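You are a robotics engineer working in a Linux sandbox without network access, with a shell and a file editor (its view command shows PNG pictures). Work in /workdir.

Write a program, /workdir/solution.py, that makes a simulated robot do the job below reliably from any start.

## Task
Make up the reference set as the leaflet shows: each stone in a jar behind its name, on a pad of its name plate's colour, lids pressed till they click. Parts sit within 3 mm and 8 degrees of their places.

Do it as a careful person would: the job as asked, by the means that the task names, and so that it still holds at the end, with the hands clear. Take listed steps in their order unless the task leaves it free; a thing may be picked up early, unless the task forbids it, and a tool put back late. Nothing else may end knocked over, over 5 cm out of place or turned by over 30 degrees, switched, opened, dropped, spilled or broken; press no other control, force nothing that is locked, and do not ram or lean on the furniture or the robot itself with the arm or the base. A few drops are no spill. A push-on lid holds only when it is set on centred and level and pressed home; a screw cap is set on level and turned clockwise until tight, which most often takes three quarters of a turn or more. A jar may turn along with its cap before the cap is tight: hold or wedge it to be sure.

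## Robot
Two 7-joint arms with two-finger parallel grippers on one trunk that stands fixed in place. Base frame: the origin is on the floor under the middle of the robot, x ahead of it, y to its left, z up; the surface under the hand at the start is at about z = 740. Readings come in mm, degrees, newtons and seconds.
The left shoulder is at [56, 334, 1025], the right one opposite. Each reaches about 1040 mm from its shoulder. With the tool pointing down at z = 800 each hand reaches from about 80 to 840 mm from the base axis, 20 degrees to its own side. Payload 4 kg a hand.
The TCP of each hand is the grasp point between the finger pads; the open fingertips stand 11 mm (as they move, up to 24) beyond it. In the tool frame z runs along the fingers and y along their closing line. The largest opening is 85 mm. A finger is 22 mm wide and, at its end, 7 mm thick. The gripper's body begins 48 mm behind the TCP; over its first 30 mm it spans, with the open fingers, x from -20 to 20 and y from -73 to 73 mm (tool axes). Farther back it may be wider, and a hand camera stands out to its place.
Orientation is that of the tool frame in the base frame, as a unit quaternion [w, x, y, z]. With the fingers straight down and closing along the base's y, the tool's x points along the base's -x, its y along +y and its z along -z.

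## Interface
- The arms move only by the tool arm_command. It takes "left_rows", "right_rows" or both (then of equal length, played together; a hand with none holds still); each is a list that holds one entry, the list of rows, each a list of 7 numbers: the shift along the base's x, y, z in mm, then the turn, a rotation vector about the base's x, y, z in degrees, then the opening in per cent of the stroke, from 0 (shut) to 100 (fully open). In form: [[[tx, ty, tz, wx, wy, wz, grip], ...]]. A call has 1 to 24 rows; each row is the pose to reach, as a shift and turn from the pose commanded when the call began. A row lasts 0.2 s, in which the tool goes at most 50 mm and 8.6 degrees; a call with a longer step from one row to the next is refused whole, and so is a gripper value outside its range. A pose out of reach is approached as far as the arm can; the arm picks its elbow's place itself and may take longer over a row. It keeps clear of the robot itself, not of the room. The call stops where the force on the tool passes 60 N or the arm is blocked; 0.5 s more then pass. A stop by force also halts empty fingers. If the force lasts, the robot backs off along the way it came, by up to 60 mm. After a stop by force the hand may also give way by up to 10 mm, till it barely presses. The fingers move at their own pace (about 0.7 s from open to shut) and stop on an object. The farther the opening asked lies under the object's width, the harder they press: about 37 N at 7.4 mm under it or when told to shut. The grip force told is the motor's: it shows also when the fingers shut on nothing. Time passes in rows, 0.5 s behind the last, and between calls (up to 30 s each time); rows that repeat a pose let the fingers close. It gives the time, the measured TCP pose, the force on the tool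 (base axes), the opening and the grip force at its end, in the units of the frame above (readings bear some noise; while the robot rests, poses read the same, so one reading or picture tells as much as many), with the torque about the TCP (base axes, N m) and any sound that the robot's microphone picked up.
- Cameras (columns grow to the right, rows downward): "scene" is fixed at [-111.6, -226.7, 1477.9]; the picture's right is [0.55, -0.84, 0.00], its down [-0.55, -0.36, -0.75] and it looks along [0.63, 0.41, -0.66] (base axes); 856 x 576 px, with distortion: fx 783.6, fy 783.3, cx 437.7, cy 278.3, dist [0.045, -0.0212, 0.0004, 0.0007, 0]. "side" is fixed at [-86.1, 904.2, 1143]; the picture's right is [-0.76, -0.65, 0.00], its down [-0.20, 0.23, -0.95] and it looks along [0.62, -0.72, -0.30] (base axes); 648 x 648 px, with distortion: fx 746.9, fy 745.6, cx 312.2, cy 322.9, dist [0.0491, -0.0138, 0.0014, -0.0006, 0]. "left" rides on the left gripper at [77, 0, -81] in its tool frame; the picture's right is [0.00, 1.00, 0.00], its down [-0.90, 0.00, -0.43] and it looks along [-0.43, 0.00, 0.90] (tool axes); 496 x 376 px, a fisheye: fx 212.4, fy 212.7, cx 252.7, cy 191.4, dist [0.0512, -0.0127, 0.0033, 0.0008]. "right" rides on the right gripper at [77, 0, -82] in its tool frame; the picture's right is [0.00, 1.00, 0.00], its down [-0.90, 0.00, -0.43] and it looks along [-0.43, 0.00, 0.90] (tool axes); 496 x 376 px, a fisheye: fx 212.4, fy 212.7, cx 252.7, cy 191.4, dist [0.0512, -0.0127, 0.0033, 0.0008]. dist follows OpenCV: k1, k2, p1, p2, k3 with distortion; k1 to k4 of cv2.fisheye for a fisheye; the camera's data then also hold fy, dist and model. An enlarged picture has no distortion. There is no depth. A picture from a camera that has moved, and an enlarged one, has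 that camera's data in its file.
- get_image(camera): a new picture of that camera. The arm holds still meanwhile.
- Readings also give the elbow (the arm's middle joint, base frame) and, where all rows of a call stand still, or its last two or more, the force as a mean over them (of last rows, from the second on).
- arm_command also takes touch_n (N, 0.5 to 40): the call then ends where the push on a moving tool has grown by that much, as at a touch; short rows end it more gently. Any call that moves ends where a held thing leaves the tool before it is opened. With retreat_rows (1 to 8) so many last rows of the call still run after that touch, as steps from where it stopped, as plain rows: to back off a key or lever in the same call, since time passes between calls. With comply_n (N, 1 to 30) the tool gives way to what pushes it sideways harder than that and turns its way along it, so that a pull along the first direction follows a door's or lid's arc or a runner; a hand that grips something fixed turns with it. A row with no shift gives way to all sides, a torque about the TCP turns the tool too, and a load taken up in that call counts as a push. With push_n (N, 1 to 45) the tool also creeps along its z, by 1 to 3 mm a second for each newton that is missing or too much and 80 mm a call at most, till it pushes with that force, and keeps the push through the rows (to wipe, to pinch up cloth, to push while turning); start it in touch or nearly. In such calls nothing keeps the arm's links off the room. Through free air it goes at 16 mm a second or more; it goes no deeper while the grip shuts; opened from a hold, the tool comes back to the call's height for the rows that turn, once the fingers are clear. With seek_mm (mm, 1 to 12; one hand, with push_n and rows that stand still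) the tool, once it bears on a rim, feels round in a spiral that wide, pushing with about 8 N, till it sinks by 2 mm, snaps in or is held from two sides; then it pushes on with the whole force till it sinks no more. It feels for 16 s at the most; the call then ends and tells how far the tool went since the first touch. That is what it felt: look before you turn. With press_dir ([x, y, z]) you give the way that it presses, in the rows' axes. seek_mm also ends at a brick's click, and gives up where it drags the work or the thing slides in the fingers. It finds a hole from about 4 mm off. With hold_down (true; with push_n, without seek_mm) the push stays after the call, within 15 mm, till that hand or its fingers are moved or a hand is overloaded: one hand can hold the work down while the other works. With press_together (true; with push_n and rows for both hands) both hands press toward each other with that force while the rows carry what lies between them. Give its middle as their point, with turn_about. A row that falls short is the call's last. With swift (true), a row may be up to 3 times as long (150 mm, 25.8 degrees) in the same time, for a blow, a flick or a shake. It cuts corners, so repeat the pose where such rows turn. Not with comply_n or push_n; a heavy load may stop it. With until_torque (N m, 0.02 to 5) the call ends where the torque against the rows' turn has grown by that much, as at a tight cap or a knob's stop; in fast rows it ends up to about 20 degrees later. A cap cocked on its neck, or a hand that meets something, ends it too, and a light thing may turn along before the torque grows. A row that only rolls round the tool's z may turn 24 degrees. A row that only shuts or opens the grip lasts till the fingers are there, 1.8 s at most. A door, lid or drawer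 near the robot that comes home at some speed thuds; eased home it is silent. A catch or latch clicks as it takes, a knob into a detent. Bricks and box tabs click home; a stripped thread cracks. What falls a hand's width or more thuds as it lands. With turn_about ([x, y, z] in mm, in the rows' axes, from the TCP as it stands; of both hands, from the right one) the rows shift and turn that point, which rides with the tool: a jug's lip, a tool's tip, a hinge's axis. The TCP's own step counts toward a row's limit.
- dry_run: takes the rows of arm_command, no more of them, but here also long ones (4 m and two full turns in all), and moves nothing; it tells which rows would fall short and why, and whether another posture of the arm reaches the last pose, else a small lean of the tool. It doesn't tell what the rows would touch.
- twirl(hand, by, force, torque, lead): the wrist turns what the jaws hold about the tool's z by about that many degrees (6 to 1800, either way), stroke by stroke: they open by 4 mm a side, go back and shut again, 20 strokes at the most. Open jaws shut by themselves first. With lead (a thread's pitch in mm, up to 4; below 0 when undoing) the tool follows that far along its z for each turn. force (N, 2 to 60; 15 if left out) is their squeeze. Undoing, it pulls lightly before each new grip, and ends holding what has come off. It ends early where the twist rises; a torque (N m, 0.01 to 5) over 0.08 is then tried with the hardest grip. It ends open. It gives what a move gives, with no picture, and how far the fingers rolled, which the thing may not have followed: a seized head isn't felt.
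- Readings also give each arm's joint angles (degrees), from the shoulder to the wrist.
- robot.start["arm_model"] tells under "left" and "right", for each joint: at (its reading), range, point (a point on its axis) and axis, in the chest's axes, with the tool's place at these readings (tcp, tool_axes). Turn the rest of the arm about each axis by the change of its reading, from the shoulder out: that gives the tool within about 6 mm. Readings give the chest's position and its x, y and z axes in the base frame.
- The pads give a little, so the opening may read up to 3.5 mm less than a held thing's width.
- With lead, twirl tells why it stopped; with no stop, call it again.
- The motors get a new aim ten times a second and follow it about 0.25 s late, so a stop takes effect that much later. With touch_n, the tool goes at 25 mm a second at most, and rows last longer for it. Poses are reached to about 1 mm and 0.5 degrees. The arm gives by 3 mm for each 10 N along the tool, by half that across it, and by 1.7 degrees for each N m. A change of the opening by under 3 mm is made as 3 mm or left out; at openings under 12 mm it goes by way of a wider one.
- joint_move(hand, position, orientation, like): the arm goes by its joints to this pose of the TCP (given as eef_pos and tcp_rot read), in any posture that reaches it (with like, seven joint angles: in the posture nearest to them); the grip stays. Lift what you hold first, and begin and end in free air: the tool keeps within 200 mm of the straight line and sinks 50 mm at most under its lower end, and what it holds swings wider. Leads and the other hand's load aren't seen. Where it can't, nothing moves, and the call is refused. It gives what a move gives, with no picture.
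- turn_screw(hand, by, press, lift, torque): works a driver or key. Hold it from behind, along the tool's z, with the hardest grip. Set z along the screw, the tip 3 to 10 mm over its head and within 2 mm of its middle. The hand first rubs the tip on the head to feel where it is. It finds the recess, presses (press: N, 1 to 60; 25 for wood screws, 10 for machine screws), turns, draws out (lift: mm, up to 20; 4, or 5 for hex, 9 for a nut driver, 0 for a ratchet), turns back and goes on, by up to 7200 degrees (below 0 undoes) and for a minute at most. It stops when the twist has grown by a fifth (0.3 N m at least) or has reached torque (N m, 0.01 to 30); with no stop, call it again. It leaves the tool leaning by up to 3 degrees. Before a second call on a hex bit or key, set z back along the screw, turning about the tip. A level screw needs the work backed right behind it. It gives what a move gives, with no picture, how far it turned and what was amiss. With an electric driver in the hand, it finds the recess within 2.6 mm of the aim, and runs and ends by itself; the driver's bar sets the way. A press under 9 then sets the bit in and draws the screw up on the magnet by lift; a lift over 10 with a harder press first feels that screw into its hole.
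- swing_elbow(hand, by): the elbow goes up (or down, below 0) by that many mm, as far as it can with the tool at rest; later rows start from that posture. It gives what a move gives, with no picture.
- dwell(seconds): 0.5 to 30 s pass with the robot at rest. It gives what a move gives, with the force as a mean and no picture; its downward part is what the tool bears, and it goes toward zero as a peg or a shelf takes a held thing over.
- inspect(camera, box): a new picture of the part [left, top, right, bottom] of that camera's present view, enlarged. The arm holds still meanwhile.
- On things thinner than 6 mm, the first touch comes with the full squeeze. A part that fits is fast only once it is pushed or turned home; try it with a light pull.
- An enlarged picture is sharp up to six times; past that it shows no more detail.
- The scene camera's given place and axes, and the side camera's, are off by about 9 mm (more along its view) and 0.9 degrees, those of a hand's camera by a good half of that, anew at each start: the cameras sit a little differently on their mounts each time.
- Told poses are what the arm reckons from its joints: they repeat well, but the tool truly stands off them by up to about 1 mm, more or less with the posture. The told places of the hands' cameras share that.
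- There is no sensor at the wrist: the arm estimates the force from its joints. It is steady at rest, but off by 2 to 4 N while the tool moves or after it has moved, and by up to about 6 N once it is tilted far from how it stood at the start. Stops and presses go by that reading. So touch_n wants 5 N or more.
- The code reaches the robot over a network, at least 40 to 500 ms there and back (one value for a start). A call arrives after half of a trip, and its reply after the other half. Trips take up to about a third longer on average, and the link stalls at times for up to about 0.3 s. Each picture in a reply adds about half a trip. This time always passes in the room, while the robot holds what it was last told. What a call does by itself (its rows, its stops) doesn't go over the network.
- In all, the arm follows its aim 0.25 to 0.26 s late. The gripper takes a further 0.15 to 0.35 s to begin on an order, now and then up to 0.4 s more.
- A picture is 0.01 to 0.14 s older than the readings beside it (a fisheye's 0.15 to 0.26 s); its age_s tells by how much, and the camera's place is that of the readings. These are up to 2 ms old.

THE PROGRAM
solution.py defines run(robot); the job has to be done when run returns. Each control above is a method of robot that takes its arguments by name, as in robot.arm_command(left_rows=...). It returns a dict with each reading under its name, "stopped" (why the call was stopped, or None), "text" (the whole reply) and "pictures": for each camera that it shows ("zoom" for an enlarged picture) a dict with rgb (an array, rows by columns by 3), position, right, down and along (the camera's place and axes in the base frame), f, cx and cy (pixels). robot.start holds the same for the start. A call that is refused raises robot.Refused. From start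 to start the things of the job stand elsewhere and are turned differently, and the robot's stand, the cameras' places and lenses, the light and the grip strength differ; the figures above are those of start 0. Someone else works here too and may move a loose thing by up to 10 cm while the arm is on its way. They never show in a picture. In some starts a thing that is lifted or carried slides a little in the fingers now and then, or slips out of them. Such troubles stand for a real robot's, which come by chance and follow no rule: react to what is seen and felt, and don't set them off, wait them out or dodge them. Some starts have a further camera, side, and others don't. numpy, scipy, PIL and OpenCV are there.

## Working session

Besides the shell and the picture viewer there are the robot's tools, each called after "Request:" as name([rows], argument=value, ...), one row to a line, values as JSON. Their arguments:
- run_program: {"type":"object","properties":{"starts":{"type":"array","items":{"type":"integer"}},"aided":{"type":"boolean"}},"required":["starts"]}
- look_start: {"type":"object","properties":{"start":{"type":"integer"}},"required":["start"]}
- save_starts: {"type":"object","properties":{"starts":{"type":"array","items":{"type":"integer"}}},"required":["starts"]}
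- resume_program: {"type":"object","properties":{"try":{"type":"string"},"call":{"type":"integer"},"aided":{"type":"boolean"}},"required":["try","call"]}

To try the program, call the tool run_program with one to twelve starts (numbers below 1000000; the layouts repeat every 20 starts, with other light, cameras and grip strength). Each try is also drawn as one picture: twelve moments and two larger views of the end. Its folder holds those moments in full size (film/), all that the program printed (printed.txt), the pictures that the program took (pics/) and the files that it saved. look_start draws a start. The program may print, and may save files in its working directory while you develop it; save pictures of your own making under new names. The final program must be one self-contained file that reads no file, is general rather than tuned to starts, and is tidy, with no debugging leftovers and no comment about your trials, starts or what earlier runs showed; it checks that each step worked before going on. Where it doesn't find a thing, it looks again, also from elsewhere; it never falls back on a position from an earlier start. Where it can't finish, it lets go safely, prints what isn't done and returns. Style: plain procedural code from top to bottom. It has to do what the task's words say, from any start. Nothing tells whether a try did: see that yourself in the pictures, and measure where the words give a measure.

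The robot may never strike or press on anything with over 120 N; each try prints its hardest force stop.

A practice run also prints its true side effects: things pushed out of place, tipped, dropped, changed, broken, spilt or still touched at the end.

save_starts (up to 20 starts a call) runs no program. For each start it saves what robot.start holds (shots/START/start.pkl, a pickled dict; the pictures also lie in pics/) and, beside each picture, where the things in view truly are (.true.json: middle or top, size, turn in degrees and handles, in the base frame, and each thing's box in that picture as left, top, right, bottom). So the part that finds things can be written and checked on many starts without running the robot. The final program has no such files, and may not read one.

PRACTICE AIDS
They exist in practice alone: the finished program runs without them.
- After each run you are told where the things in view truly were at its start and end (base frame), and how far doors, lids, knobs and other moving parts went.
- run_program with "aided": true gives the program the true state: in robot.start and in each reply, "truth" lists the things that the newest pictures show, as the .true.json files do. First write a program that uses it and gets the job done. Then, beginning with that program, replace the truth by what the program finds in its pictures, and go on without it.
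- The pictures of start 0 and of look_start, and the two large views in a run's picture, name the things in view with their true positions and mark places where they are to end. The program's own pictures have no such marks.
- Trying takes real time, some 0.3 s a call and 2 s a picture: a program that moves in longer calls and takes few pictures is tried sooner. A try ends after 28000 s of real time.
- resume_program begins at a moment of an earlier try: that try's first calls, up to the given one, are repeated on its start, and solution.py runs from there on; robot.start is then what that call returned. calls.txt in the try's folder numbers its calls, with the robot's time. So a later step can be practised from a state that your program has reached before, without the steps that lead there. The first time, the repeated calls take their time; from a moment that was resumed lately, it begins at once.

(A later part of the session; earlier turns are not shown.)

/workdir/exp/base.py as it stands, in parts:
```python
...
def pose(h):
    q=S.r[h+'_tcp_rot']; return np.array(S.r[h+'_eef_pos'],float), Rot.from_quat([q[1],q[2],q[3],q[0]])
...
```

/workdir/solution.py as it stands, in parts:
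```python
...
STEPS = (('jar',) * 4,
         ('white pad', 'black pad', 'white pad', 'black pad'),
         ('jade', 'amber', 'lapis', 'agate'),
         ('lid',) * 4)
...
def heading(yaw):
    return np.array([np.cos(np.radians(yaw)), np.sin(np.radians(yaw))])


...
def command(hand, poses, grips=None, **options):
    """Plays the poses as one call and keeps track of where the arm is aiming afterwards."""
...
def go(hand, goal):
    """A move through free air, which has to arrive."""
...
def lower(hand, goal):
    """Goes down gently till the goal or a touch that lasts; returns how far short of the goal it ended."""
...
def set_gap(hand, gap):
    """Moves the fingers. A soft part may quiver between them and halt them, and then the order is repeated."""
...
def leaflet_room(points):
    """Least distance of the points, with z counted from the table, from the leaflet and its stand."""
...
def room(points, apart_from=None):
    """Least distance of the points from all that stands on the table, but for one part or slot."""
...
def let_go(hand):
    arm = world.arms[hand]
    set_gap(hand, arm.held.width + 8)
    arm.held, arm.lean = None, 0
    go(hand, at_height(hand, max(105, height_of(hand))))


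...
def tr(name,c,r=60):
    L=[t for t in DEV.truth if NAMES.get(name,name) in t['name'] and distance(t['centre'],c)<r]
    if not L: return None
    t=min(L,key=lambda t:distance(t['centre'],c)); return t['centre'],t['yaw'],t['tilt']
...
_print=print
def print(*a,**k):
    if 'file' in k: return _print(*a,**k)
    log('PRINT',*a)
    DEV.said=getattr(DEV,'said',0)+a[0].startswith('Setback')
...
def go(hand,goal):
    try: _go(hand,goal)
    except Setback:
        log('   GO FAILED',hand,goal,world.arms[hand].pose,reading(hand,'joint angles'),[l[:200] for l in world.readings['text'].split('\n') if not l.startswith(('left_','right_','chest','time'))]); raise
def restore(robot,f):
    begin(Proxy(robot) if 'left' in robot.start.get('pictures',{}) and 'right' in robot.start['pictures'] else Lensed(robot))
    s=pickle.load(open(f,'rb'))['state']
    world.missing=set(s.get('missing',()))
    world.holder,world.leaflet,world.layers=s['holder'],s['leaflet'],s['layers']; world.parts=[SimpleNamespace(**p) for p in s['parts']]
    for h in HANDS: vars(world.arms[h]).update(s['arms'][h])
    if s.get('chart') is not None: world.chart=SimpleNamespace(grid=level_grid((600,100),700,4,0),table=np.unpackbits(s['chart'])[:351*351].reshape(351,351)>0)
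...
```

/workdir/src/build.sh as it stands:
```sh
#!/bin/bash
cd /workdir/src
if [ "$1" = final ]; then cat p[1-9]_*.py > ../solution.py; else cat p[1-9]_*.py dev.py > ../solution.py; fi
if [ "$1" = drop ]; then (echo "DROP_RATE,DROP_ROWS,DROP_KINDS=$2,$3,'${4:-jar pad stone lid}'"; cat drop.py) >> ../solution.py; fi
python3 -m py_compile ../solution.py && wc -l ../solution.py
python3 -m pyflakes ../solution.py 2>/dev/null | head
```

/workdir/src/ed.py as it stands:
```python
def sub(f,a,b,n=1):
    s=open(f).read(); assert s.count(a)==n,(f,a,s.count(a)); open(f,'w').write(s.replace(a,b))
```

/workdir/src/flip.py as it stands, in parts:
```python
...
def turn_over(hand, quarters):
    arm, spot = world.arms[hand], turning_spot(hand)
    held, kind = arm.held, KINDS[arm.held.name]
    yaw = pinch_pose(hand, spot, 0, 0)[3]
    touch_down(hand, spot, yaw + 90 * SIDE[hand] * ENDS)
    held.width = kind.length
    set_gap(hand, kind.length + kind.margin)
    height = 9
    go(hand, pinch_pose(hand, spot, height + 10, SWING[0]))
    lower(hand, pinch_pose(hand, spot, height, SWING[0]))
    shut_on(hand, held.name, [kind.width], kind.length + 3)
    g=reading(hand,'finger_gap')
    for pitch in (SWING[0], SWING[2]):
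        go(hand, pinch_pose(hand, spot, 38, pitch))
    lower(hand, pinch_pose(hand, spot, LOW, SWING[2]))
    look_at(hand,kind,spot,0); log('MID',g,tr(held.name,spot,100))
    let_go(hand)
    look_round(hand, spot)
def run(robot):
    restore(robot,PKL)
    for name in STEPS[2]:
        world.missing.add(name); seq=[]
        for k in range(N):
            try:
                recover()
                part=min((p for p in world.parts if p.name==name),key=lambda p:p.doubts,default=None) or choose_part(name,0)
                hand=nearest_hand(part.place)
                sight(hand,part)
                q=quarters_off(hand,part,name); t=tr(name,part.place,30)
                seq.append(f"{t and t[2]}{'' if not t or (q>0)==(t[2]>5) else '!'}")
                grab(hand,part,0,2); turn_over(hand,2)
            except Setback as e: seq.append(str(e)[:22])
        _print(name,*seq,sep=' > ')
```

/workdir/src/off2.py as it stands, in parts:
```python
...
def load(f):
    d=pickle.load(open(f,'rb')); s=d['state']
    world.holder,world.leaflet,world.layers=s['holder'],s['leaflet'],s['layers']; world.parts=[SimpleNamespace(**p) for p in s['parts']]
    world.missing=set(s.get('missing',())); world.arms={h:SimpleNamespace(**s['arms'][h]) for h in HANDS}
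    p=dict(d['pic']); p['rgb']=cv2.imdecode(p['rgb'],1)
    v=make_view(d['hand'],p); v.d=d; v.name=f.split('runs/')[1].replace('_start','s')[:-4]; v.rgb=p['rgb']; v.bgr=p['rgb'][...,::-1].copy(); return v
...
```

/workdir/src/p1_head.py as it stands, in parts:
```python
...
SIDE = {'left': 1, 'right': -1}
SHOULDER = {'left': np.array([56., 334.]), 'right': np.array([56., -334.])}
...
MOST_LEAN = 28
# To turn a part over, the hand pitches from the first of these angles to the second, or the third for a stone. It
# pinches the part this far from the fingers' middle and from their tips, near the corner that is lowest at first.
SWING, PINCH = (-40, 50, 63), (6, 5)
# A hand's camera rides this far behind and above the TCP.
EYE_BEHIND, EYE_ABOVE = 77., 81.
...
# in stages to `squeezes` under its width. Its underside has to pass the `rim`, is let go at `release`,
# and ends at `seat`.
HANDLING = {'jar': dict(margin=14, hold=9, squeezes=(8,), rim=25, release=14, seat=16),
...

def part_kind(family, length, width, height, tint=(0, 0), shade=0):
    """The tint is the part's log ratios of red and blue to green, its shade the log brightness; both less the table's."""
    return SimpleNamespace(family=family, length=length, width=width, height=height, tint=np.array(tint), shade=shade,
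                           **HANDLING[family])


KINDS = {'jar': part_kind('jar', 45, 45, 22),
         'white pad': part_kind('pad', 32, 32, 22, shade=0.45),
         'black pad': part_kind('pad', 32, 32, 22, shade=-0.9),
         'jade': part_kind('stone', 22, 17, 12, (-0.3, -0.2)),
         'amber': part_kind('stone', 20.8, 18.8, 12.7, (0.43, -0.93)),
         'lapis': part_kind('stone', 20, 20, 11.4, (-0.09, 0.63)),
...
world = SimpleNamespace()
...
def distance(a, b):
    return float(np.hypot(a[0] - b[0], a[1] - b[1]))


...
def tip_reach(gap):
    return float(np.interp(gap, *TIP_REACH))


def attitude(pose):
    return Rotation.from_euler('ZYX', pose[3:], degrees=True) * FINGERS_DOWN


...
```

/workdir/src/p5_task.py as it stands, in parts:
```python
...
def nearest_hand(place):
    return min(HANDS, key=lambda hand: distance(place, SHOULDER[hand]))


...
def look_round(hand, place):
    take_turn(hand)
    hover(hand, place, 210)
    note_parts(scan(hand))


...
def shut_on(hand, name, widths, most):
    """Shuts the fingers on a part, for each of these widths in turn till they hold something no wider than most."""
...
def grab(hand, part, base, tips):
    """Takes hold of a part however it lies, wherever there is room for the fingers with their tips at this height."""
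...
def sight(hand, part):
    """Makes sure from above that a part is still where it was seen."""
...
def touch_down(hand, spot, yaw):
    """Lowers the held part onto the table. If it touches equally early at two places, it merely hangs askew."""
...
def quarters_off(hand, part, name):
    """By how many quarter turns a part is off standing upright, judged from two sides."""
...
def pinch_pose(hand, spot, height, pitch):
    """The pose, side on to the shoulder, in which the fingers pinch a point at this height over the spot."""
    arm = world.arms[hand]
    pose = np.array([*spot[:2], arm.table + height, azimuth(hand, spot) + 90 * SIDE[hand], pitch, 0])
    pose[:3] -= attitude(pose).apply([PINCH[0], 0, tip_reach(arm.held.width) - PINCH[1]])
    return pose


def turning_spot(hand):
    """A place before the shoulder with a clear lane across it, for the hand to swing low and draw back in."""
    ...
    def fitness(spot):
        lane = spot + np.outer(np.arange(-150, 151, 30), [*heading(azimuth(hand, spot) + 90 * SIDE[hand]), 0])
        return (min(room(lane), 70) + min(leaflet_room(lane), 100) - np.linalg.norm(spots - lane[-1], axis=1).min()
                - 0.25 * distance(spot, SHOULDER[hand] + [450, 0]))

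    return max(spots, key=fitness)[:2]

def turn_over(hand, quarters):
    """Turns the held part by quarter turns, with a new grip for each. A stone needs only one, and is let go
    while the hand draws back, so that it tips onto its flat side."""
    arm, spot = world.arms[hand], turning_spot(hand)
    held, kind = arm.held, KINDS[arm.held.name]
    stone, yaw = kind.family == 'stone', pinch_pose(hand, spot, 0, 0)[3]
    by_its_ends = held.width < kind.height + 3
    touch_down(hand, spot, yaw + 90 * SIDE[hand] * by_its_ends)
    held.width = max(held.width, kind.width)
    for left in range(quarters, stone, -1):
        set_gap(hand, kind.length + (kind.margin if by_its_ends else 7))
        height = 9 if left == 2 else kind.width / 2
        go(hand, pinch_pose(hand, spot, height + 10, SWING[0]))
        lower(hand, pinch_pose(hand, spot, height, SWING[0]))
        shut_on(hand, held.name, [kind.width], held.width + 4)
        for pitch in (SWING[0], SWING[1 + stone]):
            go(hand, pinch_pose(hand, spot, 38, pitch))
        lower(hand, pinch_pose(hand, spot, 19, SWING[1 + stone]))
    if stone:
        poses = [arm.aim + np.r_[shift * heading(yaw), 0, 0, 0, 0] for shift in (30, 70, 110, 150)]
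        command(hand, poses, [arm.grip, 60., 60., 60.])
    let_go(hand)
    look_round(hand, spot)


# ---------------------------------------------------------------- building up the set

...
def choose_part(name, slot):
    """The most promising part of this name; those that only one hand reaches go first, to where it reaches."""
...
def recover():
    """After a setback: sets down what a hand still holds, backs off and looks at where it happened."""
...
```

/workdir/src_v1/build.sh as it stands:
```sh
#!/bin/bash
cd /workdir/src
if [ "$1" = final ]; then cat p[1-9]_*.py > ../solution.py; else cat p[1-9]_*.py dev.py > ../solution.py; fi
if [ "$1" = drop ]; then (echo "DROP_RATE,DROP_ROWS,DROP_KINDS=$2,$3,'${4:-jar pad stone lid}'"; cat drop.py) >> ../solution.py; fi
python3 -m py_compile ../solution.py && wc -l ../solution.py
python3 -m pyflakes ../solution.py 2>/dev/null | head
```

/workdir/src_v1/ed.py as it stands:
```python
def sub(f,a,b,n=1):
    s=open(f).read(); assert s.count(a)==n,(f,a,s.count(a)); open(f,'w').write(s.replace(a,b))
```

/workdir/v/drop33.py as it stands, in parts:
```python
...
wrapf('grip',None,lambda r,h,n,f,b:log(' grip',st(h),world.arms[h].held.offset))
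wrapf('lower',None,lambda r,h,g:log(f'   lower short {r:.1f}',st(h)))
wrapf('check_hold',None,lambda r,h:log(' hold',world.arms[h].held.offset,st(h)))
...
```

```bash
cd /workdir/src; python3 -c "
import pickle; print(pickle.load(open('/workdir/runs/033_start77/v026_sight.pkl','rb'))['call'])"; ./build.sh; (echo "PKL='/workdir/runs/033_start77/v026_sight.pkl'; N=8; ENDS=1; PINCH=(1,4); LOW=13"; cat flip.py) >> ../solution.py
```

```text
84
1627 ../solution.py
```

Request:
resume_program(try="033_start77", call=84, aided=true)

```text
start 77: the program ran to its end; ended at 1939 s after 909 calls; force stops 0; side effects: none; picture: runs/034_start77/film.png
truly, at the start (base frame, mm): jar holder middle [465.0, 115.0, 752.0], turned 179.0 degrees; gem jar middle [558.0, 253.0, 751.0], turned -84.0 degrees; jar pad middle [659.0, 235.0, 751.0], turned 152.0 degrees; jade stone middle [609.0, 28.0, 746.0], turned -119.0 degrees; gem jar middle [533.0, 371.0, 751.0], turned -63.0 degrees; jar pad middle [654.0, 291.0, 751.0], turned -99.0 degrees; amber stone middle [510.0, -7.0, 746.0], turned -95.0 degrees; gem jar middle [658.0, 358.0, 751.0], turned -135.0 degrees; jar pad middle [651.0, 86.0, 751.0], turned -102.0 degrees; lapis stone middle [577.0, -46.0, 745.0], turned 47.0 degrees; gem jar middle [660.0, 489.0, 751.0], turned -58.0 degrees; jar pad middle [639.0, 146.0, 751.0], turned -109.0 degrees; agate stone middle [489.0, 29.0, 746.0], turned -5.0 degrees; jar lid middle [421.0, -82.0, 752.0], turned -120.0 degrees; jar lid middle [562.0, -151.0, 752.0], turned -65.0 degrees; jar lid middle [652.0, -76.0, 752.0], turned -108.0 degrees
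truly, at the end (base frame, mm): jar holder middle [465.0, 115.0, 752.0], turned 179.0 degrees; gem jar middle [558.0, 253.0, 751.0], turned -84.0 degrees; jar pad middle [659.0, 235.0, 751.0], turned 152.0 degrees; jade stone middle [439.0, 386.0, 746.0], turned -164.0 degrees; gem jar middle [533.0, 371.0, 751.0], turned -63.0 degrees; jar pad middle [654.0, 291.0, 751.0], turned -99.0 degrees; amber stone middle [370.0, -277.0, 746.0], turned -169.0 degrees; gem jar middle [658.0, 358.0, 751.0], turned -135.0 degrees; jar pad middle [651.0, 86.0, 751.0], turned -102.0 degrees; lapis stone middle [612.0, -223.0, 727.0], turned -175.0 degrees; gem jar middle [660.0, 489.0, 751.0], turned -58.0 degrees; jar pad middle [639.0, 146.0, 751.0], turned -109.0 degrees; agate stone middle [346.0, 409.0, 746.0], turned -48.0 degrees; jar lid middle [421.0, -82.0, 752.0], turned -120.0 degrees; jar lid middle [562.0, -151.0, 752.0], turned -65.0 degrees; jar lid middle [652.0, -76.0, 752.0], turned -108.0 degrees
jade > 0 > 158 > 158 > 158 > 158 > 158 > 158 > 158
amber > 0 > the fingers did not ge > 0 > the fingers did not ge > 0 > 116 > 156 > 157 > 0 > 156
lapis > 0 > no lapis is in sight a > no lapis is in sight a > no lapis is in sight a > no lapis is in sight a > no lapis is in sight a > no lapis is in sight a > no lapis is in sight a
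agate > 0 > the left hand was stop > 0 > 90 > 115 > 156 > 0 > the fingers did not ge > 0 > the fingers did not ge > 0 > the fingers did not ge
```

```bash
cd /workdir; grep -E "QUARTERS|MID|lower short|stopped" runs/034_start77/log.txt | cut -d' ' -f2- | sed 's/  */ /g; s/F\[.*//' | cut -c1-110 | head -120 | awk '{printf "%s%s", $0, (/MID/?"\n":" | ")}' | sed 's/#[0-9]* //g; s/lower short//g; s/\.0\b//g' | cut -c1-330
```

```text
QUARTERS v3 0 jade ([609, 28, 746], -119, 0) |  0.2 h26.4 gap 32.8/0.1  |  0.5 h27.1 gap 21.6/36.7  |  -0 h24.9 gap 32.8/0.1  |  -0.5 h20.7 gap 16.4/17.1  | MID 16.4 ([445, 372, 753], 55, 104)
QUARTERS v8 2 jade ([442, 385, 746], 63, 158) |  -0 h26.2 gap 32.8/0  |  0.4 h26.2 gap 17.7/17  |  0.1 h25 gap 33.3/0.1  |  -0.3 h20.9 gap 22.1/36.5  | MID 22.1 ([445, 373, 752], -168, 98)
QUARTERS v13 2 jade ([443, 359, 746], -170, 158) |  -0.5 h25.7 gap 33.3/0.1  |  0.8 h26.2 gap 17.2/17.9  |  0.3 h25.2 gap 33.3/0  |  0 h21.2 gap 21.6/35.1  | MID 21.6 ([444, 372, 754], 8, 57)
QUARTERS v18 2 jade ([447, 360, 746], -3, 158) |  0.1 h26.3 gap 32.8/0  |  0.4 h26.4 gap 18.5/21.7  |  0.3 h25.2 gap 32.8/0  |  -0.5 h20.7 gap 21.3/35.8  | MID 21.3 ([445, 372, 752], -171, 99)
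QUARTERS v23 2 jade ([448, 366, 746], -169, 158) |  -0 h26.2 gap 32.8/0  |  0.4 h26.2 gap 17.2/17.4  |  0.1 h25 gap 33.3/0.1  |  -0.2 h21 gap 21.6/36.2  | MID 21.6 ([444, 372, 753], 4, 99)
QUARTERS v28 2 jade ([449, 359, 746], 10, 158) |  0.1 h26.3 gap 32.8/0  |  0.2 h26.2 gap 17.7/17.5  |  0.1 h25 gap 33.3/0.1  |  0.1 h21.3 gap 21.3/34.2  | MID 22.1 ([444, 373, 754], 2, 100)
QUARTERS v33 2 jade ([447, 366, 746], -1, 158) |  0.4 h26.6 gap 32.8/0  |  0.3 h26.6 gap 18.5/18.1  |  0.1 h25 gap 32.8/0.1  |  -0.4 h20.8 gap 21.3/36.3  | MID 21.3 ([445, 372, 753], -168, 98)
QUARTERS v38 2 jade ([449, 366, 746], -178, 158) |  -0.1 h26.1 gap 32.8/0  |  0.3 h26 gap 17.7/17.6  |  0.2 h25.1 gap 33.3/0  |  -0.5 h20.7 gap 22.1/36.3  | MID 22.1 ([445, 373, 755], -173, 55)
QUARTERS v43 0 amber ([510, -7, 746], -95, 0) |  0.5 h26.6 gap 32.8/0  |  0.4 h26.7 gap 18.7/17.2  |  0.4 h25.4 gap 31.7/0.1  | stopped stopped in row 3 (right hand): the held thing left the tool; the commanded pose is now the measur | QUARTERS v47 0 amber ([366, -273, 746], -157, 0) |  0.2 h26.3 gap 31.7/0.2  |  0.4 h26.4 gap 1
QUARTERS v56 2 amber ([369, -264, 748], 12, 116) |  -0.1 h26 gap 32/0  |  0.6 h26.3 gap 12.7/18.8  |  0.2 h25.2 gap 32/0  |  -0 h21.2 gap 20.3/20.9  | MID 20.3 ([364, -265, 753], 24, 167)
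QUARTERS v61 2 amber ([367, -257, 747], 19, 156) |  -0.2 h25.9 gap 32.5/0  |  0.6 h26.1 gap 19.2/18.5  |  0.6 h25.6 gap 32/0  |  -0.1 h21.1 gap 20.8/21.1  | MID 20.8 ([363, -261, 752], 33, 89)
QUARTERS v66 2 amber ([357, -255, 747], 23, 157) |  0.2 h26.3 gap 32.5/0  |  0.5 h26.5 gap 19.5/17.5  |  0.1 h25.1 gap 32/0.1  |  -0 h21.2 gap 21.3/25.8  | MID 21.3 ([363, -262, 754], 17, 54)
QUARTERS v71 0 amber ([369, -272, 746], 9, 0) |  0.1 h26.2 gap 32/0.1  |  0.5 h26.3 gap 18.7/17.4  |  -0.1 h24.9 gap 32/0.1  |  -0.1 h21.1 gap 20/21  | MID 20 ([364, -261, 754], -172, 103)
QUARTERS v76 2 amber ([370, -275, 747], -163, 156) |  -0.2 h25.9 gap 32/0.1  |  0.6 h26.2 gap 19.2/18.2  |  -0.1 h24.9 gap 32/0  |  -0.3 h20.9 gap 21.3/22  | MID 21.3 ([364, -262, 755], -169, 54)
QUARTERS v81 0 lapis ([577, -46, 745], 47, 0) |  -0.3 h25.8 gap 31.7/0.1  |  0.6 h26.1 gap 19.5/17.5  |  0.2 h25.2 gap 31.7/0.1  |  -0 h21.2 gap 19.2/17.9  | MID 19.2 ([508, -260, 754], -36, 103)
QUARTERS v142 0 agate ([489, 29, 746], -5, 0) |  0.2 h26.5 gap 33.5/0  |  0.3 h26.5 gap 20/37  |  0.5 h25.4 gap 33.5/0  | stopped stopped in row 2 (left hand): the held thing left the tool; the commanded pose is now the measure | GO FAILED left [350.35 380.17 793.93 101.23 -40. 0. ] [350.3 380.2 792.9 101.02 -39.91 0.32] [47.8, 
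QUARTERS v151 2 agate ([345, 386, 748], -174, 90) |  -0.5 h25.8 gap 33.3/0.1  |  0.6 h26.1 gap 12/17.4  |  -0.1 h24.8 gap 32.8/0  |  -0.1 h21.1 gap 22.1/29.8  | MID 22.1 ([349, 391, 763], 13, 56)
QUARTERS v156 2 agate ([348, 363, 747], -41, 115) |  0.1 h26.4 gap 33.3/0.2  | stopped stopped in row 3 (left hand): the held thing left the tool; the commanded pose is now the measure | 
```

```bash
cd /workdir/src; python3 - <<'E'
from ed import sub
sub('flip.py',"SIDE[hand] * ENDS)","SIDE[hand] * (quarters>0))")
sub('flip.py',"    let_go(hand)\n","""    if quarters:
        poses = [arm.aim + np.r_[shift * heading(yaw), 0, 0, 0, 0] for shift in SHIFTS]
        command(hand, poses, [arm.grip]+[60.]*(len(SHIFTS)-1))
    let_go(hand)
""")
sub('flip.py',"turn_over(hand,2)","turn_over(hand,q)")
sub('flip.py',"for name in STEPS[2]:","for name in ('jade','amber','agate'):")
E
./build.sh; (echo "PKL='/workdir/runs/033_start77/v026_sight.pkl'; N=12; SHIFTS=(30,70,110,150); PINCH=(1,4); LOW=13"; cat flip.py) >> ../solution.py
```

```text
1627 ../solution.py
```

Request:
resume_program(try="033_start77", call=84, aided=true)

```text
start 77: the program ran to its end; ended at 2381 s after 1133 calls; force stops 0; side effects: none; picture: runs/035_start77/film.png
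truly, at the start (base frame, mm): jar holder middle [465.0, 115.0, 752.0], turned 179.0 degrees; gem jar middle [558.0, 253.0, 751.0], turned -84.0 degrees; jar pad middle [659.0, 235.0, 751.0], turned 152.0 degrees; jade stone middle [609.0, 28.0, 746.0], turned -119.0 degrees; gem jar middle [533.0, 371.0, 751.0], turned -63.0 degrees; jar pad middle [654.0, 291.0, 751.0], turned -99.0 degrees; amber stone middle [510.0, -7.0, 746.0], turned -95.0 degrees; gem jar middle [658.0, 358.0, 751.0], turned -135.0 degrees; jar pad middle [651.0, 86.0, 751.0], turned -102.0 degrees; lapis stone middle [577.0, -46.0, 745.0], turned 47.0 degrees; gem jar middle [660.0, 489.0, 751.0], turned -58.0 degrees; jar pad middle [639.0, 146.0, 751.0], turned -109.0 degrees; agate stone middle [489.0, 29.0, 746.0], turned -5.0 degrees; jar lid middle [421.0, -82.0, 752.0], turned -120.0 degrees; jar lid middle [562.0, -151.0, 752.0], turned -65.0 degrees; jar lid middle [652.0, -76.0, 752.0], turned -108.0 degrees
truly, at the end (base frame, mm): jar holder middle [465.0, 115.0, 752.0], turned 179.0 degrees; gem jar middle [558.0, 253.0, 751.0], turned -84.0 degrees; jar pad middle [659.0, 235.0, 751.0], turned 152.0 degrees; jade stone middle [439.0, 380.0, 746.0], turned 143.0 degrees; gem jar middle [533.0, 371.0, 751.0], turned -63.0 degrees; jar pad middle [654.0, 291.0, 751.0], turned -99.0 degrees; amber stone middle [369.0, -272.0, 747.0], turned -96.0 degrees; gem jar middle [658.0, 358.0, 751.0], turned -135.0 degrees; jar pad middle [651.0, 86.0, 751.0], turned -102.0 degrees; lapis stone middle [577.0, -46.0, 745.0], turned 47.0 degrees; gem jar middle [660.0, 489.0, 751.0], turned -58.0 degrees; jar pad middle [639.0, 146.0, 751.0], turned -109.0 degrees; agate stone middle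 [330.0, 471.0, 748.0], turned 3.0 degrees; jar lid middle [421.0, -82.0, 752.0], turned -120.0 degrees; jar lid middle [562.0, -151.0, 752.0], turned -65.0 degrees; jar lid middle [652.0, -76.0, 752.0], turned -108.0 degrees
jade > 0 > the left hand was stop > 90 > 158 > 158 > 0 > the left hand was stop > 0 > 158 > 0 > 90 > 0 > 90 > 0
amber > 0 > 157 > 156 > 0 > 156 > 157 > 0 > the right hand was sto > 0 > the right hand was sto > 0 > 156 > 0 > the right hand was sto > 0
agate > 0 > the fingers did not ge > 0 > 90 > 0 > 156 > 0 > 156 > 0 > 156 > 90 > 0 > 156
```

```bash
cd /workdir/src; python3 - <<'E'
from ed import sub
p5='p5_task.py'
s=open(p5).read()
a=s.index('def turn_over('); b=s.index('# ---------------------------------------------------------------- building up')
s=s[:a]+'''def turn_over(hand, quarters):
    """Turns the held part by quarter turns, with a new grip for each. A stone is pinched by its ends, turned once,
    and let go while the hand draws back, so that it tips onto its flat side."""
    arm, spot = world.arms[hand], turning_spot(hand)
    held, kind = arm.held, KINDS[arm.held.name]
    stone, yaw = kind.family == 'stone', pinch_pose(hand, spot, 0, 0)[3]
    crosswise = stone or held.width < kind.height + 3
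    touch_down(hand, spot, yaw + 90 * SIDE[hand] * crosswise)
    held.width = kind.length
    for left in range(1 if stone else quarters, 0, -1):
        set_gap(hand, kind.length + (kind.margin if crosswise else 7))
        height = 9 if stone or left == 2 else kind.width / 2
        go(hand, pinch_pose(hand, spot, height + 10, SWING[0]))
        lower(hand, pinch_pose(hand, spot, height, SWING[0]))
        shut_on(hand, held.name, [kind.width], kind.length + 4)
        for pitch in (SWING[0], SWING[1 + stone]):
            go(hand, pinch_pose(hand, spot, 38, pitch))
        lower(hand, pinch_pose(hand, spot, 13, SWING[1 + stone]))
    if stone:
        poses = [arm.aim + np.r_[shift * heading(yaw), 0, 0, 0, 0] for shift in (30, 70, 110, 150)]
        command(hand, poses, [arm.grip, 60., 60., 60.])
    let_go(hand)
    look_round(hand, spot)


'''+s[b:]
open(p5,'w').write(s)
sub('p1_head.py',"(-40, 50, 63), (6, 5)","(-40, 50, 63), (1, 4)")
sub('p1_head.py',"from the fingers' middle and from their tips, near the corner that is lowest at first.","from the fingers' middle and from their tips.")
E
cat > flip.py <<'E'

def run(robot):
    restore(robot,PKL)
    for name,N in (('jar',7),('white pad',7),('lid',7)):
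        world.missing.add(name); seq=[]; last=np.array([500,300])
        for k in range(N):
            try:
                recover()
                part=min((p for p in world.parts if p.name==name),key=lambda p:distance(p.place,last),default=None) or choose_part(name,0)
                hand=nearest_hand(part.place)
                sight(hand,part)
                q=quarters_off(hand,part,name); t=tr(name,part.place,30)
                seq.append(f"{t and t[2]}/q{q}")
                grab(hand,part,0,KINDS[name].hold); last=turning_spot(hand); turn_over(hand,q or (2,1)[k%4==2])
            except Setback as e: seq.append(str(e)[:22])
        _print(name,*seq,sep=' > ')
E
./build.sh; (echo "PKL='/workdir/runs/033_start77/v026_sight.pkl'"; cat flip.py) >> ../solution.py
```

```text
1627 ../solution.py
```

Request:
resume_program(try="033_start77", call=84, aided=true)

```text
start 77: the program ran to its end; ended at 1402 s after 663 calls; force stops 0; side effects: ref lid is still touched; picture: runs/036_start77/film.png
truly, at the start (base frame, mm): jar holder middle [465.0, 115.0, 752.0], turned 179.0 degrees; gem jar middle [558.0, 253.0, 751.0], turned -84.0 degrees; jar pad middle [659.0, 235.0, 751.0], turned 152.0 degrees; jade stone middle [609.0, 28.0, 746.0], turned -119.0 degrees; gem jar middle [533.0, 371.0, 751.0], turned -63.0 degrees; jar pad middle [654.0, 291.0, 751.0], turned -99.0 degrees; amber stone middle [510.0, -7.0, 746.0], turned -95.0 degrees; gem jar middle [658.0, 358.0, 751.0], turned -135.0 degrees; jar pad middle [651.0, 86.0, 751.0], turned -102.0 degrees; lapis stone middle [577.0, -46.0, 745.0], turned 47.0 degrees; gem jar middle [660.0, 489.0, 751.0], turned -58.0 degrees; jar pad middle [639.0, 146.0, 751.0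], turned -109.0 degrees; agate stone middle [489.0, 29.0, 746.0], turned -5.0 degrees; jar lid middle [421.0, -82.0, 752.0], turned -120.0 degrees; jar lid middle [562.0, -151.0, 752.0], turned -65.0 degrees; jar lid middle [652.0, -76.0, 752.0], turned -108.0 degrees
truly, at the end (base frame, mm): jar holder middle [465.0, 115.0, 752.0], turned 179.0 degrees; gem jar middle [447.0, 314.0, 751.0], turned 39.0 degrees; jar pad middle [335.0, 401.0, 751.0], turned 91.0 degrees; jade stone middle [609.0, 28.0, 746.0], turned -119.0 degrees; gem jar middle [533.0, 371.0, 751.0], turned -63.0 degrees; jar pad middle [654.0, 291.0, 751.0], turned -99.0 degrees; amber stone middle [510.0, -7.0, 746.0], turned -95.0 degrees; gem jar middle [658.0, 358.0, 751.0], turned -135.0 degrees; jar pad middle [651.0, 86.0, 751.0], turned -102.0 degrees; lapis stone middle [577.0, -46.0, 745.0], turned 47.0 degrees; gem jar middle [660.0, 489.0, 751.0], turned -58.0 degrees; jar pad middle [639.0, 146.0, 751.0], turned -109.0 degrees; agate stone middle [489.0, 29.0, 746.0], turned -5.0 degrees; jar lid middle [421.0, -82.0, 752.0], turned -120.0 degrees; jar lid middle [562.0, -151.0, 752.0], turned -65.0 degrees; jar lid middle [652.0, -76.0, 752.0], turned -108.0 degrees
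jar > 0/q0 > the fingers did not ge > 0/q0 > the fingers did not ge > 0/q0 > 0/q0 > the fingers did not ge > 0/q0 > the fingers did not ge > 0/q0 > the fingers did not ge > 0/q0
white pad > 0/q0 > None/q2 > the fingers did not ge > 180/q2 > 0/q0 > None/q2 > 0/q0 > the fingers did not ge > 0/q0 > the left hand was stop
lid > None/q0 > something is in the wa > None/q0 > something is in the wa > None/q0 > something is in the wa > None/q0 > something is in the wa > None/q0 > something is in the wa > None/q0 > something is in the wa > None/q0 > something is in the wa
```

```bash
cd /workdir; tail -22 runs/036_start77/log.txt | grep -v truth | cut -c1-330; grep -E "QUARTERS|grabbed|lower short|stopped" runs/036_start77/log.txt | head -24 | cut -c1-120
```

```text
1336.5 #622    lower short 0.4 h29.2 gap 60.3/0.0 F[-1.3, -0.6, -0.6]
1340.2 #624  grabbed h28.3 gap 45.2/35.9 F[-0.7, -0.4, -0.6]
1340.2 #624  spot left [492. 328.]
1340.2 #624  TURN left 2
1340.2 #624  spot left [492. 328.]
1348.5 #629    lower short 15.9 h43.7 gap 45.2/35.8 F[-0.3, -0.1, 0.1]
1352.1 #632  look_round v80 [492. 328.] aga[490,30] amb[512,-6] bla[638,146] bla[655,291] jad[610,28] jar[532,371] jar[658,358] jar[660,489] jar[448,314] lap[578,-46] lid[421,-82] lid[561,-150] lid[652,-74] whi[650,88]
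1352.1 #632  recover ('left', array([492.9 , 405.3 , 949.7 ,  89.11,  -0.24,   0.24]), 'lid')
1354.1 #633  put_down left [460. 424.]
1363.2 #638    lower short 0.7 h28.5 gap 45.2/35.9 F[0.0, -1.9, 2.5]
1366.3 #640  pick left lid [460. 424.] 0
1379.2 #648  QUARTERS v83 0 lid None
1379.2 #648  GRAB left lid [460.36 423.73] 0 7
1386.2 #650    lower short 0.2 h29.0 gap 60.3/0.0 F[-0.1, -0.1, 0.4]
1390.0 #652  grabbed h29.1 gap 45.2/36.2 F[-0.2, -0.2, 0.5]
1390.0 #652  spot left [492. 328.]
1390.0 #652  TURN left 1
1390.0 #652  spot left [492. 328.]
1398.2 #657    lower short 14.9 h43.5 gap 45.2/36.1 F[-0.9, -0.4, -0.1]
1401.8 #660  look_round v84 [492. 328.] aga[490,30] amb[512,-6] bla[638,146] bla[655,291] jad[610,28] jar[532,370] jar[658,358] jar[660,489] jar[448,314] lap[578,-46] lid[421,-82] lid[561,-150] lid[652,-74] whi[650,88]
152.6 #6  QUARTERS v3 0 jar ([558.0, 253.0, 751.0], -84.0, 0)
158.4 #7    lower short -0.1 h30.9 gap 58.8/0.0 F[0.1, -1.0, 0.7]
161.9 #9  grabbed h31.2 gap 44.5/36.2 F[0.1, -1.0, 0.7]
170.7 #13    lower short 0.2 h30.9 gap 43.9/35.9 F[-0.2, -0.2, 0.1]
176.3 #16    lower short 0.1 h23.5 gap 52.0/0.0 F[0.2, -2.0, -0.6]
188.1 #22    lower short 8.7 h32.5 gap 43.9/35.4 F[-0.2, 0.5, 1.6]
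194.9 #25    lower short -0.0 h36.9 gap 52.0/0.0 F[-0.8, -1.1, 0.0]
219.3 #41  QUARTERS v7 0 jar ([447.0, 348.0, 751.0], -28.0, 0)
225.0 #42    lower short -0.5 h30.5 gap 59.3/0.0 F[0.0, -0.7, 1.0]
228.7 #44  grabbed h30.8 gap 44.7/35.9 F[-0.1, -0.8, 1.1]
236.2 #48    lower short 0.6 h30.9 gap 44.7/36.2 F[-0.5, -1.0, 2.4]
241.7 #51    lower short -0.2 h23.2 gap 52.5/0.0 F[-1.0, -0.9, -0.4]
253.4 #57    lower short 9.8 h33.6 gap 44.7/36.2 F[-0.1, 1.0, 0.5]
260.4 #60    lower short -0.3 h36.6 gap 52.5/0.1 F[0.0, -1.3, 0.3]
284.6 #76  QUARTERS v11 0 jar ([453.0, 334.0, 751.0], -18.0, 0)
290.4 #77    lower short 0.2 h31.2 gap 59.3/0.1 F[-0.9, -0.9, 0.9]
293.8 #79  grabbed h31.5 gap 44.7/36.1 F[-0.9, -0.8, 0.8]
301.5 #83    lower short 0.4 h31.4 gap 44.7/36.2 F[0.6, 0.3, 1.7]
307.3 #86    lower short -0.1 h36.8 gap 52.5/0.0 F[0.2, -2.1, 0.7]
319.4 #92    lower short 11.1 h34.9 gap 41.1/17.0 F[0.5, 0.0, 0.8]
338.5 #104  QUARTERS v15 0 jar ([451.0, 317.0, 751.0], -7.0, 0)
344.3 #105    lower short -0.4 h30.6 gap 59.3/0.1 F[0.4, -0.1, 0.3]
347.7 #107  grabbed h31.0 gap 44.7/35.8 F[0.4, -0.7, 0.0]
355.6 #111    lower short 0.7 h31.2 gap 44.7/36.0 F[-0.3, -0.7, 1.3]
```

```bash
cd /workdir/src; python3 - <<'E'
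from ed import sub
p1,p5='p1_head.py','p5_task.py'
s=open(p1).read()
a=s.index('# To turn a part over'); b=s.index("# A hand's camera rides")
s=s[:a]+s[b:]
a=s.index("# and ends at `seat`."); b=s.index("def part_kind")
s=s[:a]+'''# and ends at `seat`. To turn it over, they `pinch` it so far from their middle and their tips, and `swing`
# from one pitch to another.
ROUND_PART = dict(margin=14, pinch=(6, 5), swing=(-40, 50))
HANDLING = {'jar': dict(ROUND_PART, hold=9, squeezes=(8,), rim=25, release=14, seat=16),
            'pad': dict(ROUND_PART, hold=9, squeezes=(1, 4), rim=38, release=30, seat=20),
            'lid': dict(ROUND_PART, hold=7, squeezes=(8,), rim=38, release=31, seat=32),
            'stone': dict(margin=11, pinch=(1, 4), swing=(-40, 63),
                          hold=2, squeezes=(4,), rim=43, release=40, seat=37.5)}


'''+s[b:]
open(p1,'w').write(s)
sub(p5,'''    pose[:3] -= attitude(pose).apply([PINCH[0], 0, tip_reach(arm.held.width) - PINCH[1]])
''','''    aside, back = KINDS[arm.held.name].pinch
    pose[:3] -= attitude(pose).apply([aside, 0, tip_reach(arm.held.width) - back])
''')
sub(p5,"height + 10, SWING[0]","height + 10, kind.swing[0]")
sub(p5,"height, SWING[0]","height, kind.swing[0]")
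sub(p5,"for pitch in (SWING[0], SWING[1 + stone]):","for pitch in kind.swing:")
sub(p5,"spot, 13, SWING[1 + stone]","spot, 12 + kind.pinch[0], kind.swing[1]")
sub(p5,'''        return (min(room(lane), 70) + min(leaflet_room(lane), 100) - np.linalg.norm(spots - lane[-1], axis=1).min()
                - 0.25 * distance(spot, SHOULDER[hand] + [450, 0]))
''','''        return (3 * min(room(lane), 60) + 3 * min(leaflet_room(lane), 100)
                - np.linalg.norm(spots - lane[-1], axis=1).min() - 0.25 * distance(spot, SHOULDER[hand] + [450, 0]))
''')
E
./build.sh; (echo "PKL='/workdir/runs/033_start77/v026_sight.pkl'"; sed "s/(('jar',7),('white pad',7),('lid',7))/(('white pad',5),('lid',5))/" flip.py) >> ../solution.py
```

```text
1628 ../solution.py
```

Request:
resume_program(try="033_start77", call=84, aided=true)

```text
start 77: the program ran to its end; ended at 857 s after 361 calls; force stops 0; side effects: none; picture: runs/037_start77/film.png
truly, at the start (base frame, mm): jar holder middle [465.0, 115.0, 752.0], turned 179.0 degrees; gem jar middle [558.0, 253.0, 751.0], turned -84.0 degrees; jar pad middle [659.0, 235.0, 751.0], turned 152.0 degrees; jade stone middle [609.0, 28.0, 746.0], turned -119.0 degrees; gem jar middle [533.0, 371.0, 751.0], turned -63.0 degrees; jar pad middle [654.0, 291.0, 751.0], turned -99.0 degrees; amber stone middle [510.0, -7.0, 746.0], turned -95.0 degrees; gem jar middle [658.0, 358.0, 751.0], turned -135.0 degrees; jar pad middle [651.0, 86.0, 751.0], turned -102.0 degrees; lapis stone middle [577.0, -46.0, 745.0], turned 47.0 degrees; gem jar middle [660.0, 489.0, 751.0], turned -58.0 degrees; jar pad middle [639.0, 146.0, 751.0], turned -109.0 degrees; agate stone middle [489.0, 29.0, 746.0], turned -5.0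 degrees; jar lid middle [421.0, -82.0, 752.0], turned -120.0 degrees; jar lid middle [562.0, -151.0, 752.0], turned -65.0 degrees; jar lid middle [652.0, -76.0, 752.0], turned -108.0 degrees
truly, at the end (base frame, mm): jar holder middle [465.0, 115.0, 752.0], turned 179.0 degrees; gem jar middle [558.0, 253.0, 751.0], turned -84.0 degrees; jar pad middle [444.0, 376.0, 751.0], turned -163.0 degrees; jade stone middle [609.0, 28.0, 746.0], turned -119.0 degrees; gem jar middle [533.0, 371.0, 751.0], turned -63.0 degrees; jar pad middle [654.0, 291.0, 751.0], turned -99.0 degrees; amber stone middle [510.0, -7.0, 746.0], turned -95.0 degrees; gem jar middle [658.0, 358.0, 751.0], turned -135.0 degrees; jar pad middle [651.0, 86.0, 751.0], turned -102.0 degrees; lapis stone middle [577.0, -46.0, 745.0], turned 47.0 degrees; gem jar middle [660.0, 489.0, 751.0], turned -58.0 degrees; jar pad middle [639.0, 146.0, 751.0], turned -109.0 degrees; agate stone middle [489.0, 29.0, 746.0], turned -5.0 degrees; jar lid middle [493.0, -249.0, 752.0], turned 23.0 degrees; jar lid middle [562.0, -151.0, 752.0], turned -65.0 degrees; jar lid middle [652.0, -76.0, 752.0], turned -108.0 degrees
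white pad > 0/q0 > None/q2 > the fingers did not ge > None/q2 > 0/q0 > 180/q2
lid > None/q0 > None/q2 > None/q0 > 0/q0 > None/q2
```

```bash
cd /workdir/src; ls -la; wc -l p*.py; cat build.sh; ls /workdir/runs | tail -30
```

```text
total 264
drwxr-xr-x  2 agent agent  4096 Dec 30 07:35 .
drwxr-xr-x 11 agent agent  4096 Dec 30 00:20 ..
-rw-r--r--  1 agent agent  9769 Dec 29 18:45 aid_task.py
-rwxr-xr-x  1 agent agent   384 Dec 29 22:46 build.sh
-rw-r--r--  1 agent agent  7012 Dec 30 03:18 dev.py
-rw-r--r--  1 agent agent  1956 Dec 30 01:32 drop.py
-rw-r--r--  1 agent agent   115 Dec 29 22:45 ed.py
-rw-r--r--  1 agent agent   778 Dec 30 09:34 flip.py
-rw-r--r--  1 agent agent  2027 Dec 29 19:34 off.py
-rw-r--r--  1 agent agent  1617 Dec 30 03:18 off2.py
-rw-r--r--  1 agent agent  6242 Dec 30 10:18 p1_head.py
-rw-r--r--  1 agent agent  9535 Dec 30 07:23 p2_motion.py
-rw-r--r--  1 agent agent 11744 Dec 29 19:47 p3_camera.py
-rw-r--r--  1 agent agent 11521 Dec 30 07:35 p4_parts.py
-rw-r--r--  1 agent agent 30800 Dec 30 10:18 p5_task.py
-rw-r--r--  1 agent agent   663 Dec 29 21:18 padstat.py
-rw-r--r--  1 agent agent   650 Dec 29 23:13 prof.py
-rw-r--r--  1 agent agent   893 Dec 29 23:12 seatstat.py
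-rw-r--r--  1 agent agent  1255 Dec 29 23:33 strayset.py
-rw-r--r--  1 agent agent   862 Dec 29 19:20 t1.py
-rw-r--r--  1 agent agent   946 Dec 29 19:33 t10.py
-rw-r--r--  1 agent agent   698 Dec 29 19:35 t11.py
-rw-r--r--  1 agent agent   960 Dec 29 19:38 t12.py
-rw-r--r--  1 agent agent   588 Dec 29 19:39 t13.py
-rw-r--r--  1 agent agent   982 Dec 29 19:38 t14.py
-rw-r--r--  1 agent agent   352 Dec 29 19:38 t15.py
-rw-r--r--  1 agent agent   816 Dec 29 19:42 t16.py
-rw-r--r--  1 agent agent   917 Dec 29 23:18 t17.py
-rw-r--r--  1 agent agent  1807 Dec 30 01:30 t18.py
-rw-r--r--  1 agent agent   890 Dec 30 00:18 t19.py
-rw-r--r--  1 agent agent   837 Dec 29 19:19 t2.py
-rw-r--r--  1 agent agent  1549 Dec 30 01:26 t20.py
-rw-r--r--  1 agent agent  1080 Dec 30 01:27 t21.py
-rw-r--r--  1 agent agent  1415 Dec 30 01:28 t22.py
-rw-r--r--  1 agent agent   801 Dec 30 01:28 t23.py
-rw-r--r--  1 agent agent  1364 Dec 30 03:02 t24.py
-rw-r--r--  1 agent agent  2684 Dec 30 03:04 t25.py
-rw-r--r--  1 agent agent   540 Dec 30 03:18 t26.py
-rw-r--r--  1 agent agent  1423 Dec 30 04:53 t27.py
-rw-r--r--  1 agent agent  1645 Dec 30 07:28 t28.py
-rw-r--r--  1 agent agent  1359 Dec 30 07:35 t29.py
-rw-r--r--  1 agent agent   623 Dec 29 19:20 t3.py
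-rw-r--r--  1 agent agent   434 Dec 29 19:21 t4.py
-rw-r--r--  1 agent agent  1996 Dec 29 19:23 t5.py
-rw-r--r--  1 agent agent  2707 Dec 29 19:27 t6.py
-rw-r--r--  1 agent agent   555 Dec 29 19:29 t7.py
-rw-r--r--  1 agent agent  1609 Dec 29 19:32 t8.py
-rw-r--r--  1 agent agent   995 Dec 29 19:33 t9.py
-rw-r--r--  1 agent agent  1668 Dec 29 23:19 throw.py
  149 p1_head.py
  225 p2_motion.py
  235 p3_camera.py
  212 p4_parts.py
  703 p5_task.py
   10 padstat.py
   12 prof.py
 1546 total
#!/bin/bash
cd /workdir/src
if [ "$1" = final ]; then cat p[1-9]_*.py > ../solution.py; else cat p[1-9]_*.py dev.py > ../solution.py; fi
if [ "$1" = drop ]; then (echo "DROP_RATE,DROP_ROWS,DROP_KINDS=$2,$3,'${4:-jar pad stone lid}'"; cat drop.py) >> ../solution.py; fi
python3 -m py_compile ../solution.py && wc -l ../solution.py
python3 -m pyflakes ../solution.py 2>/dev/null | head
029_start57
029_start58
029_start59
029_start60
030_start61
030_start62
030_start63
030_start64
030_start65
030_start66
031_start65
032_start67
032_start68
032_start69
032_start70
032_start71
032_start72
032_start73
032_start74
033_start75
033_start76
033_start77
033_start78
033_start79
033_start80
033_start83
034_start77
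035_start77
036_start77
037_start77
```

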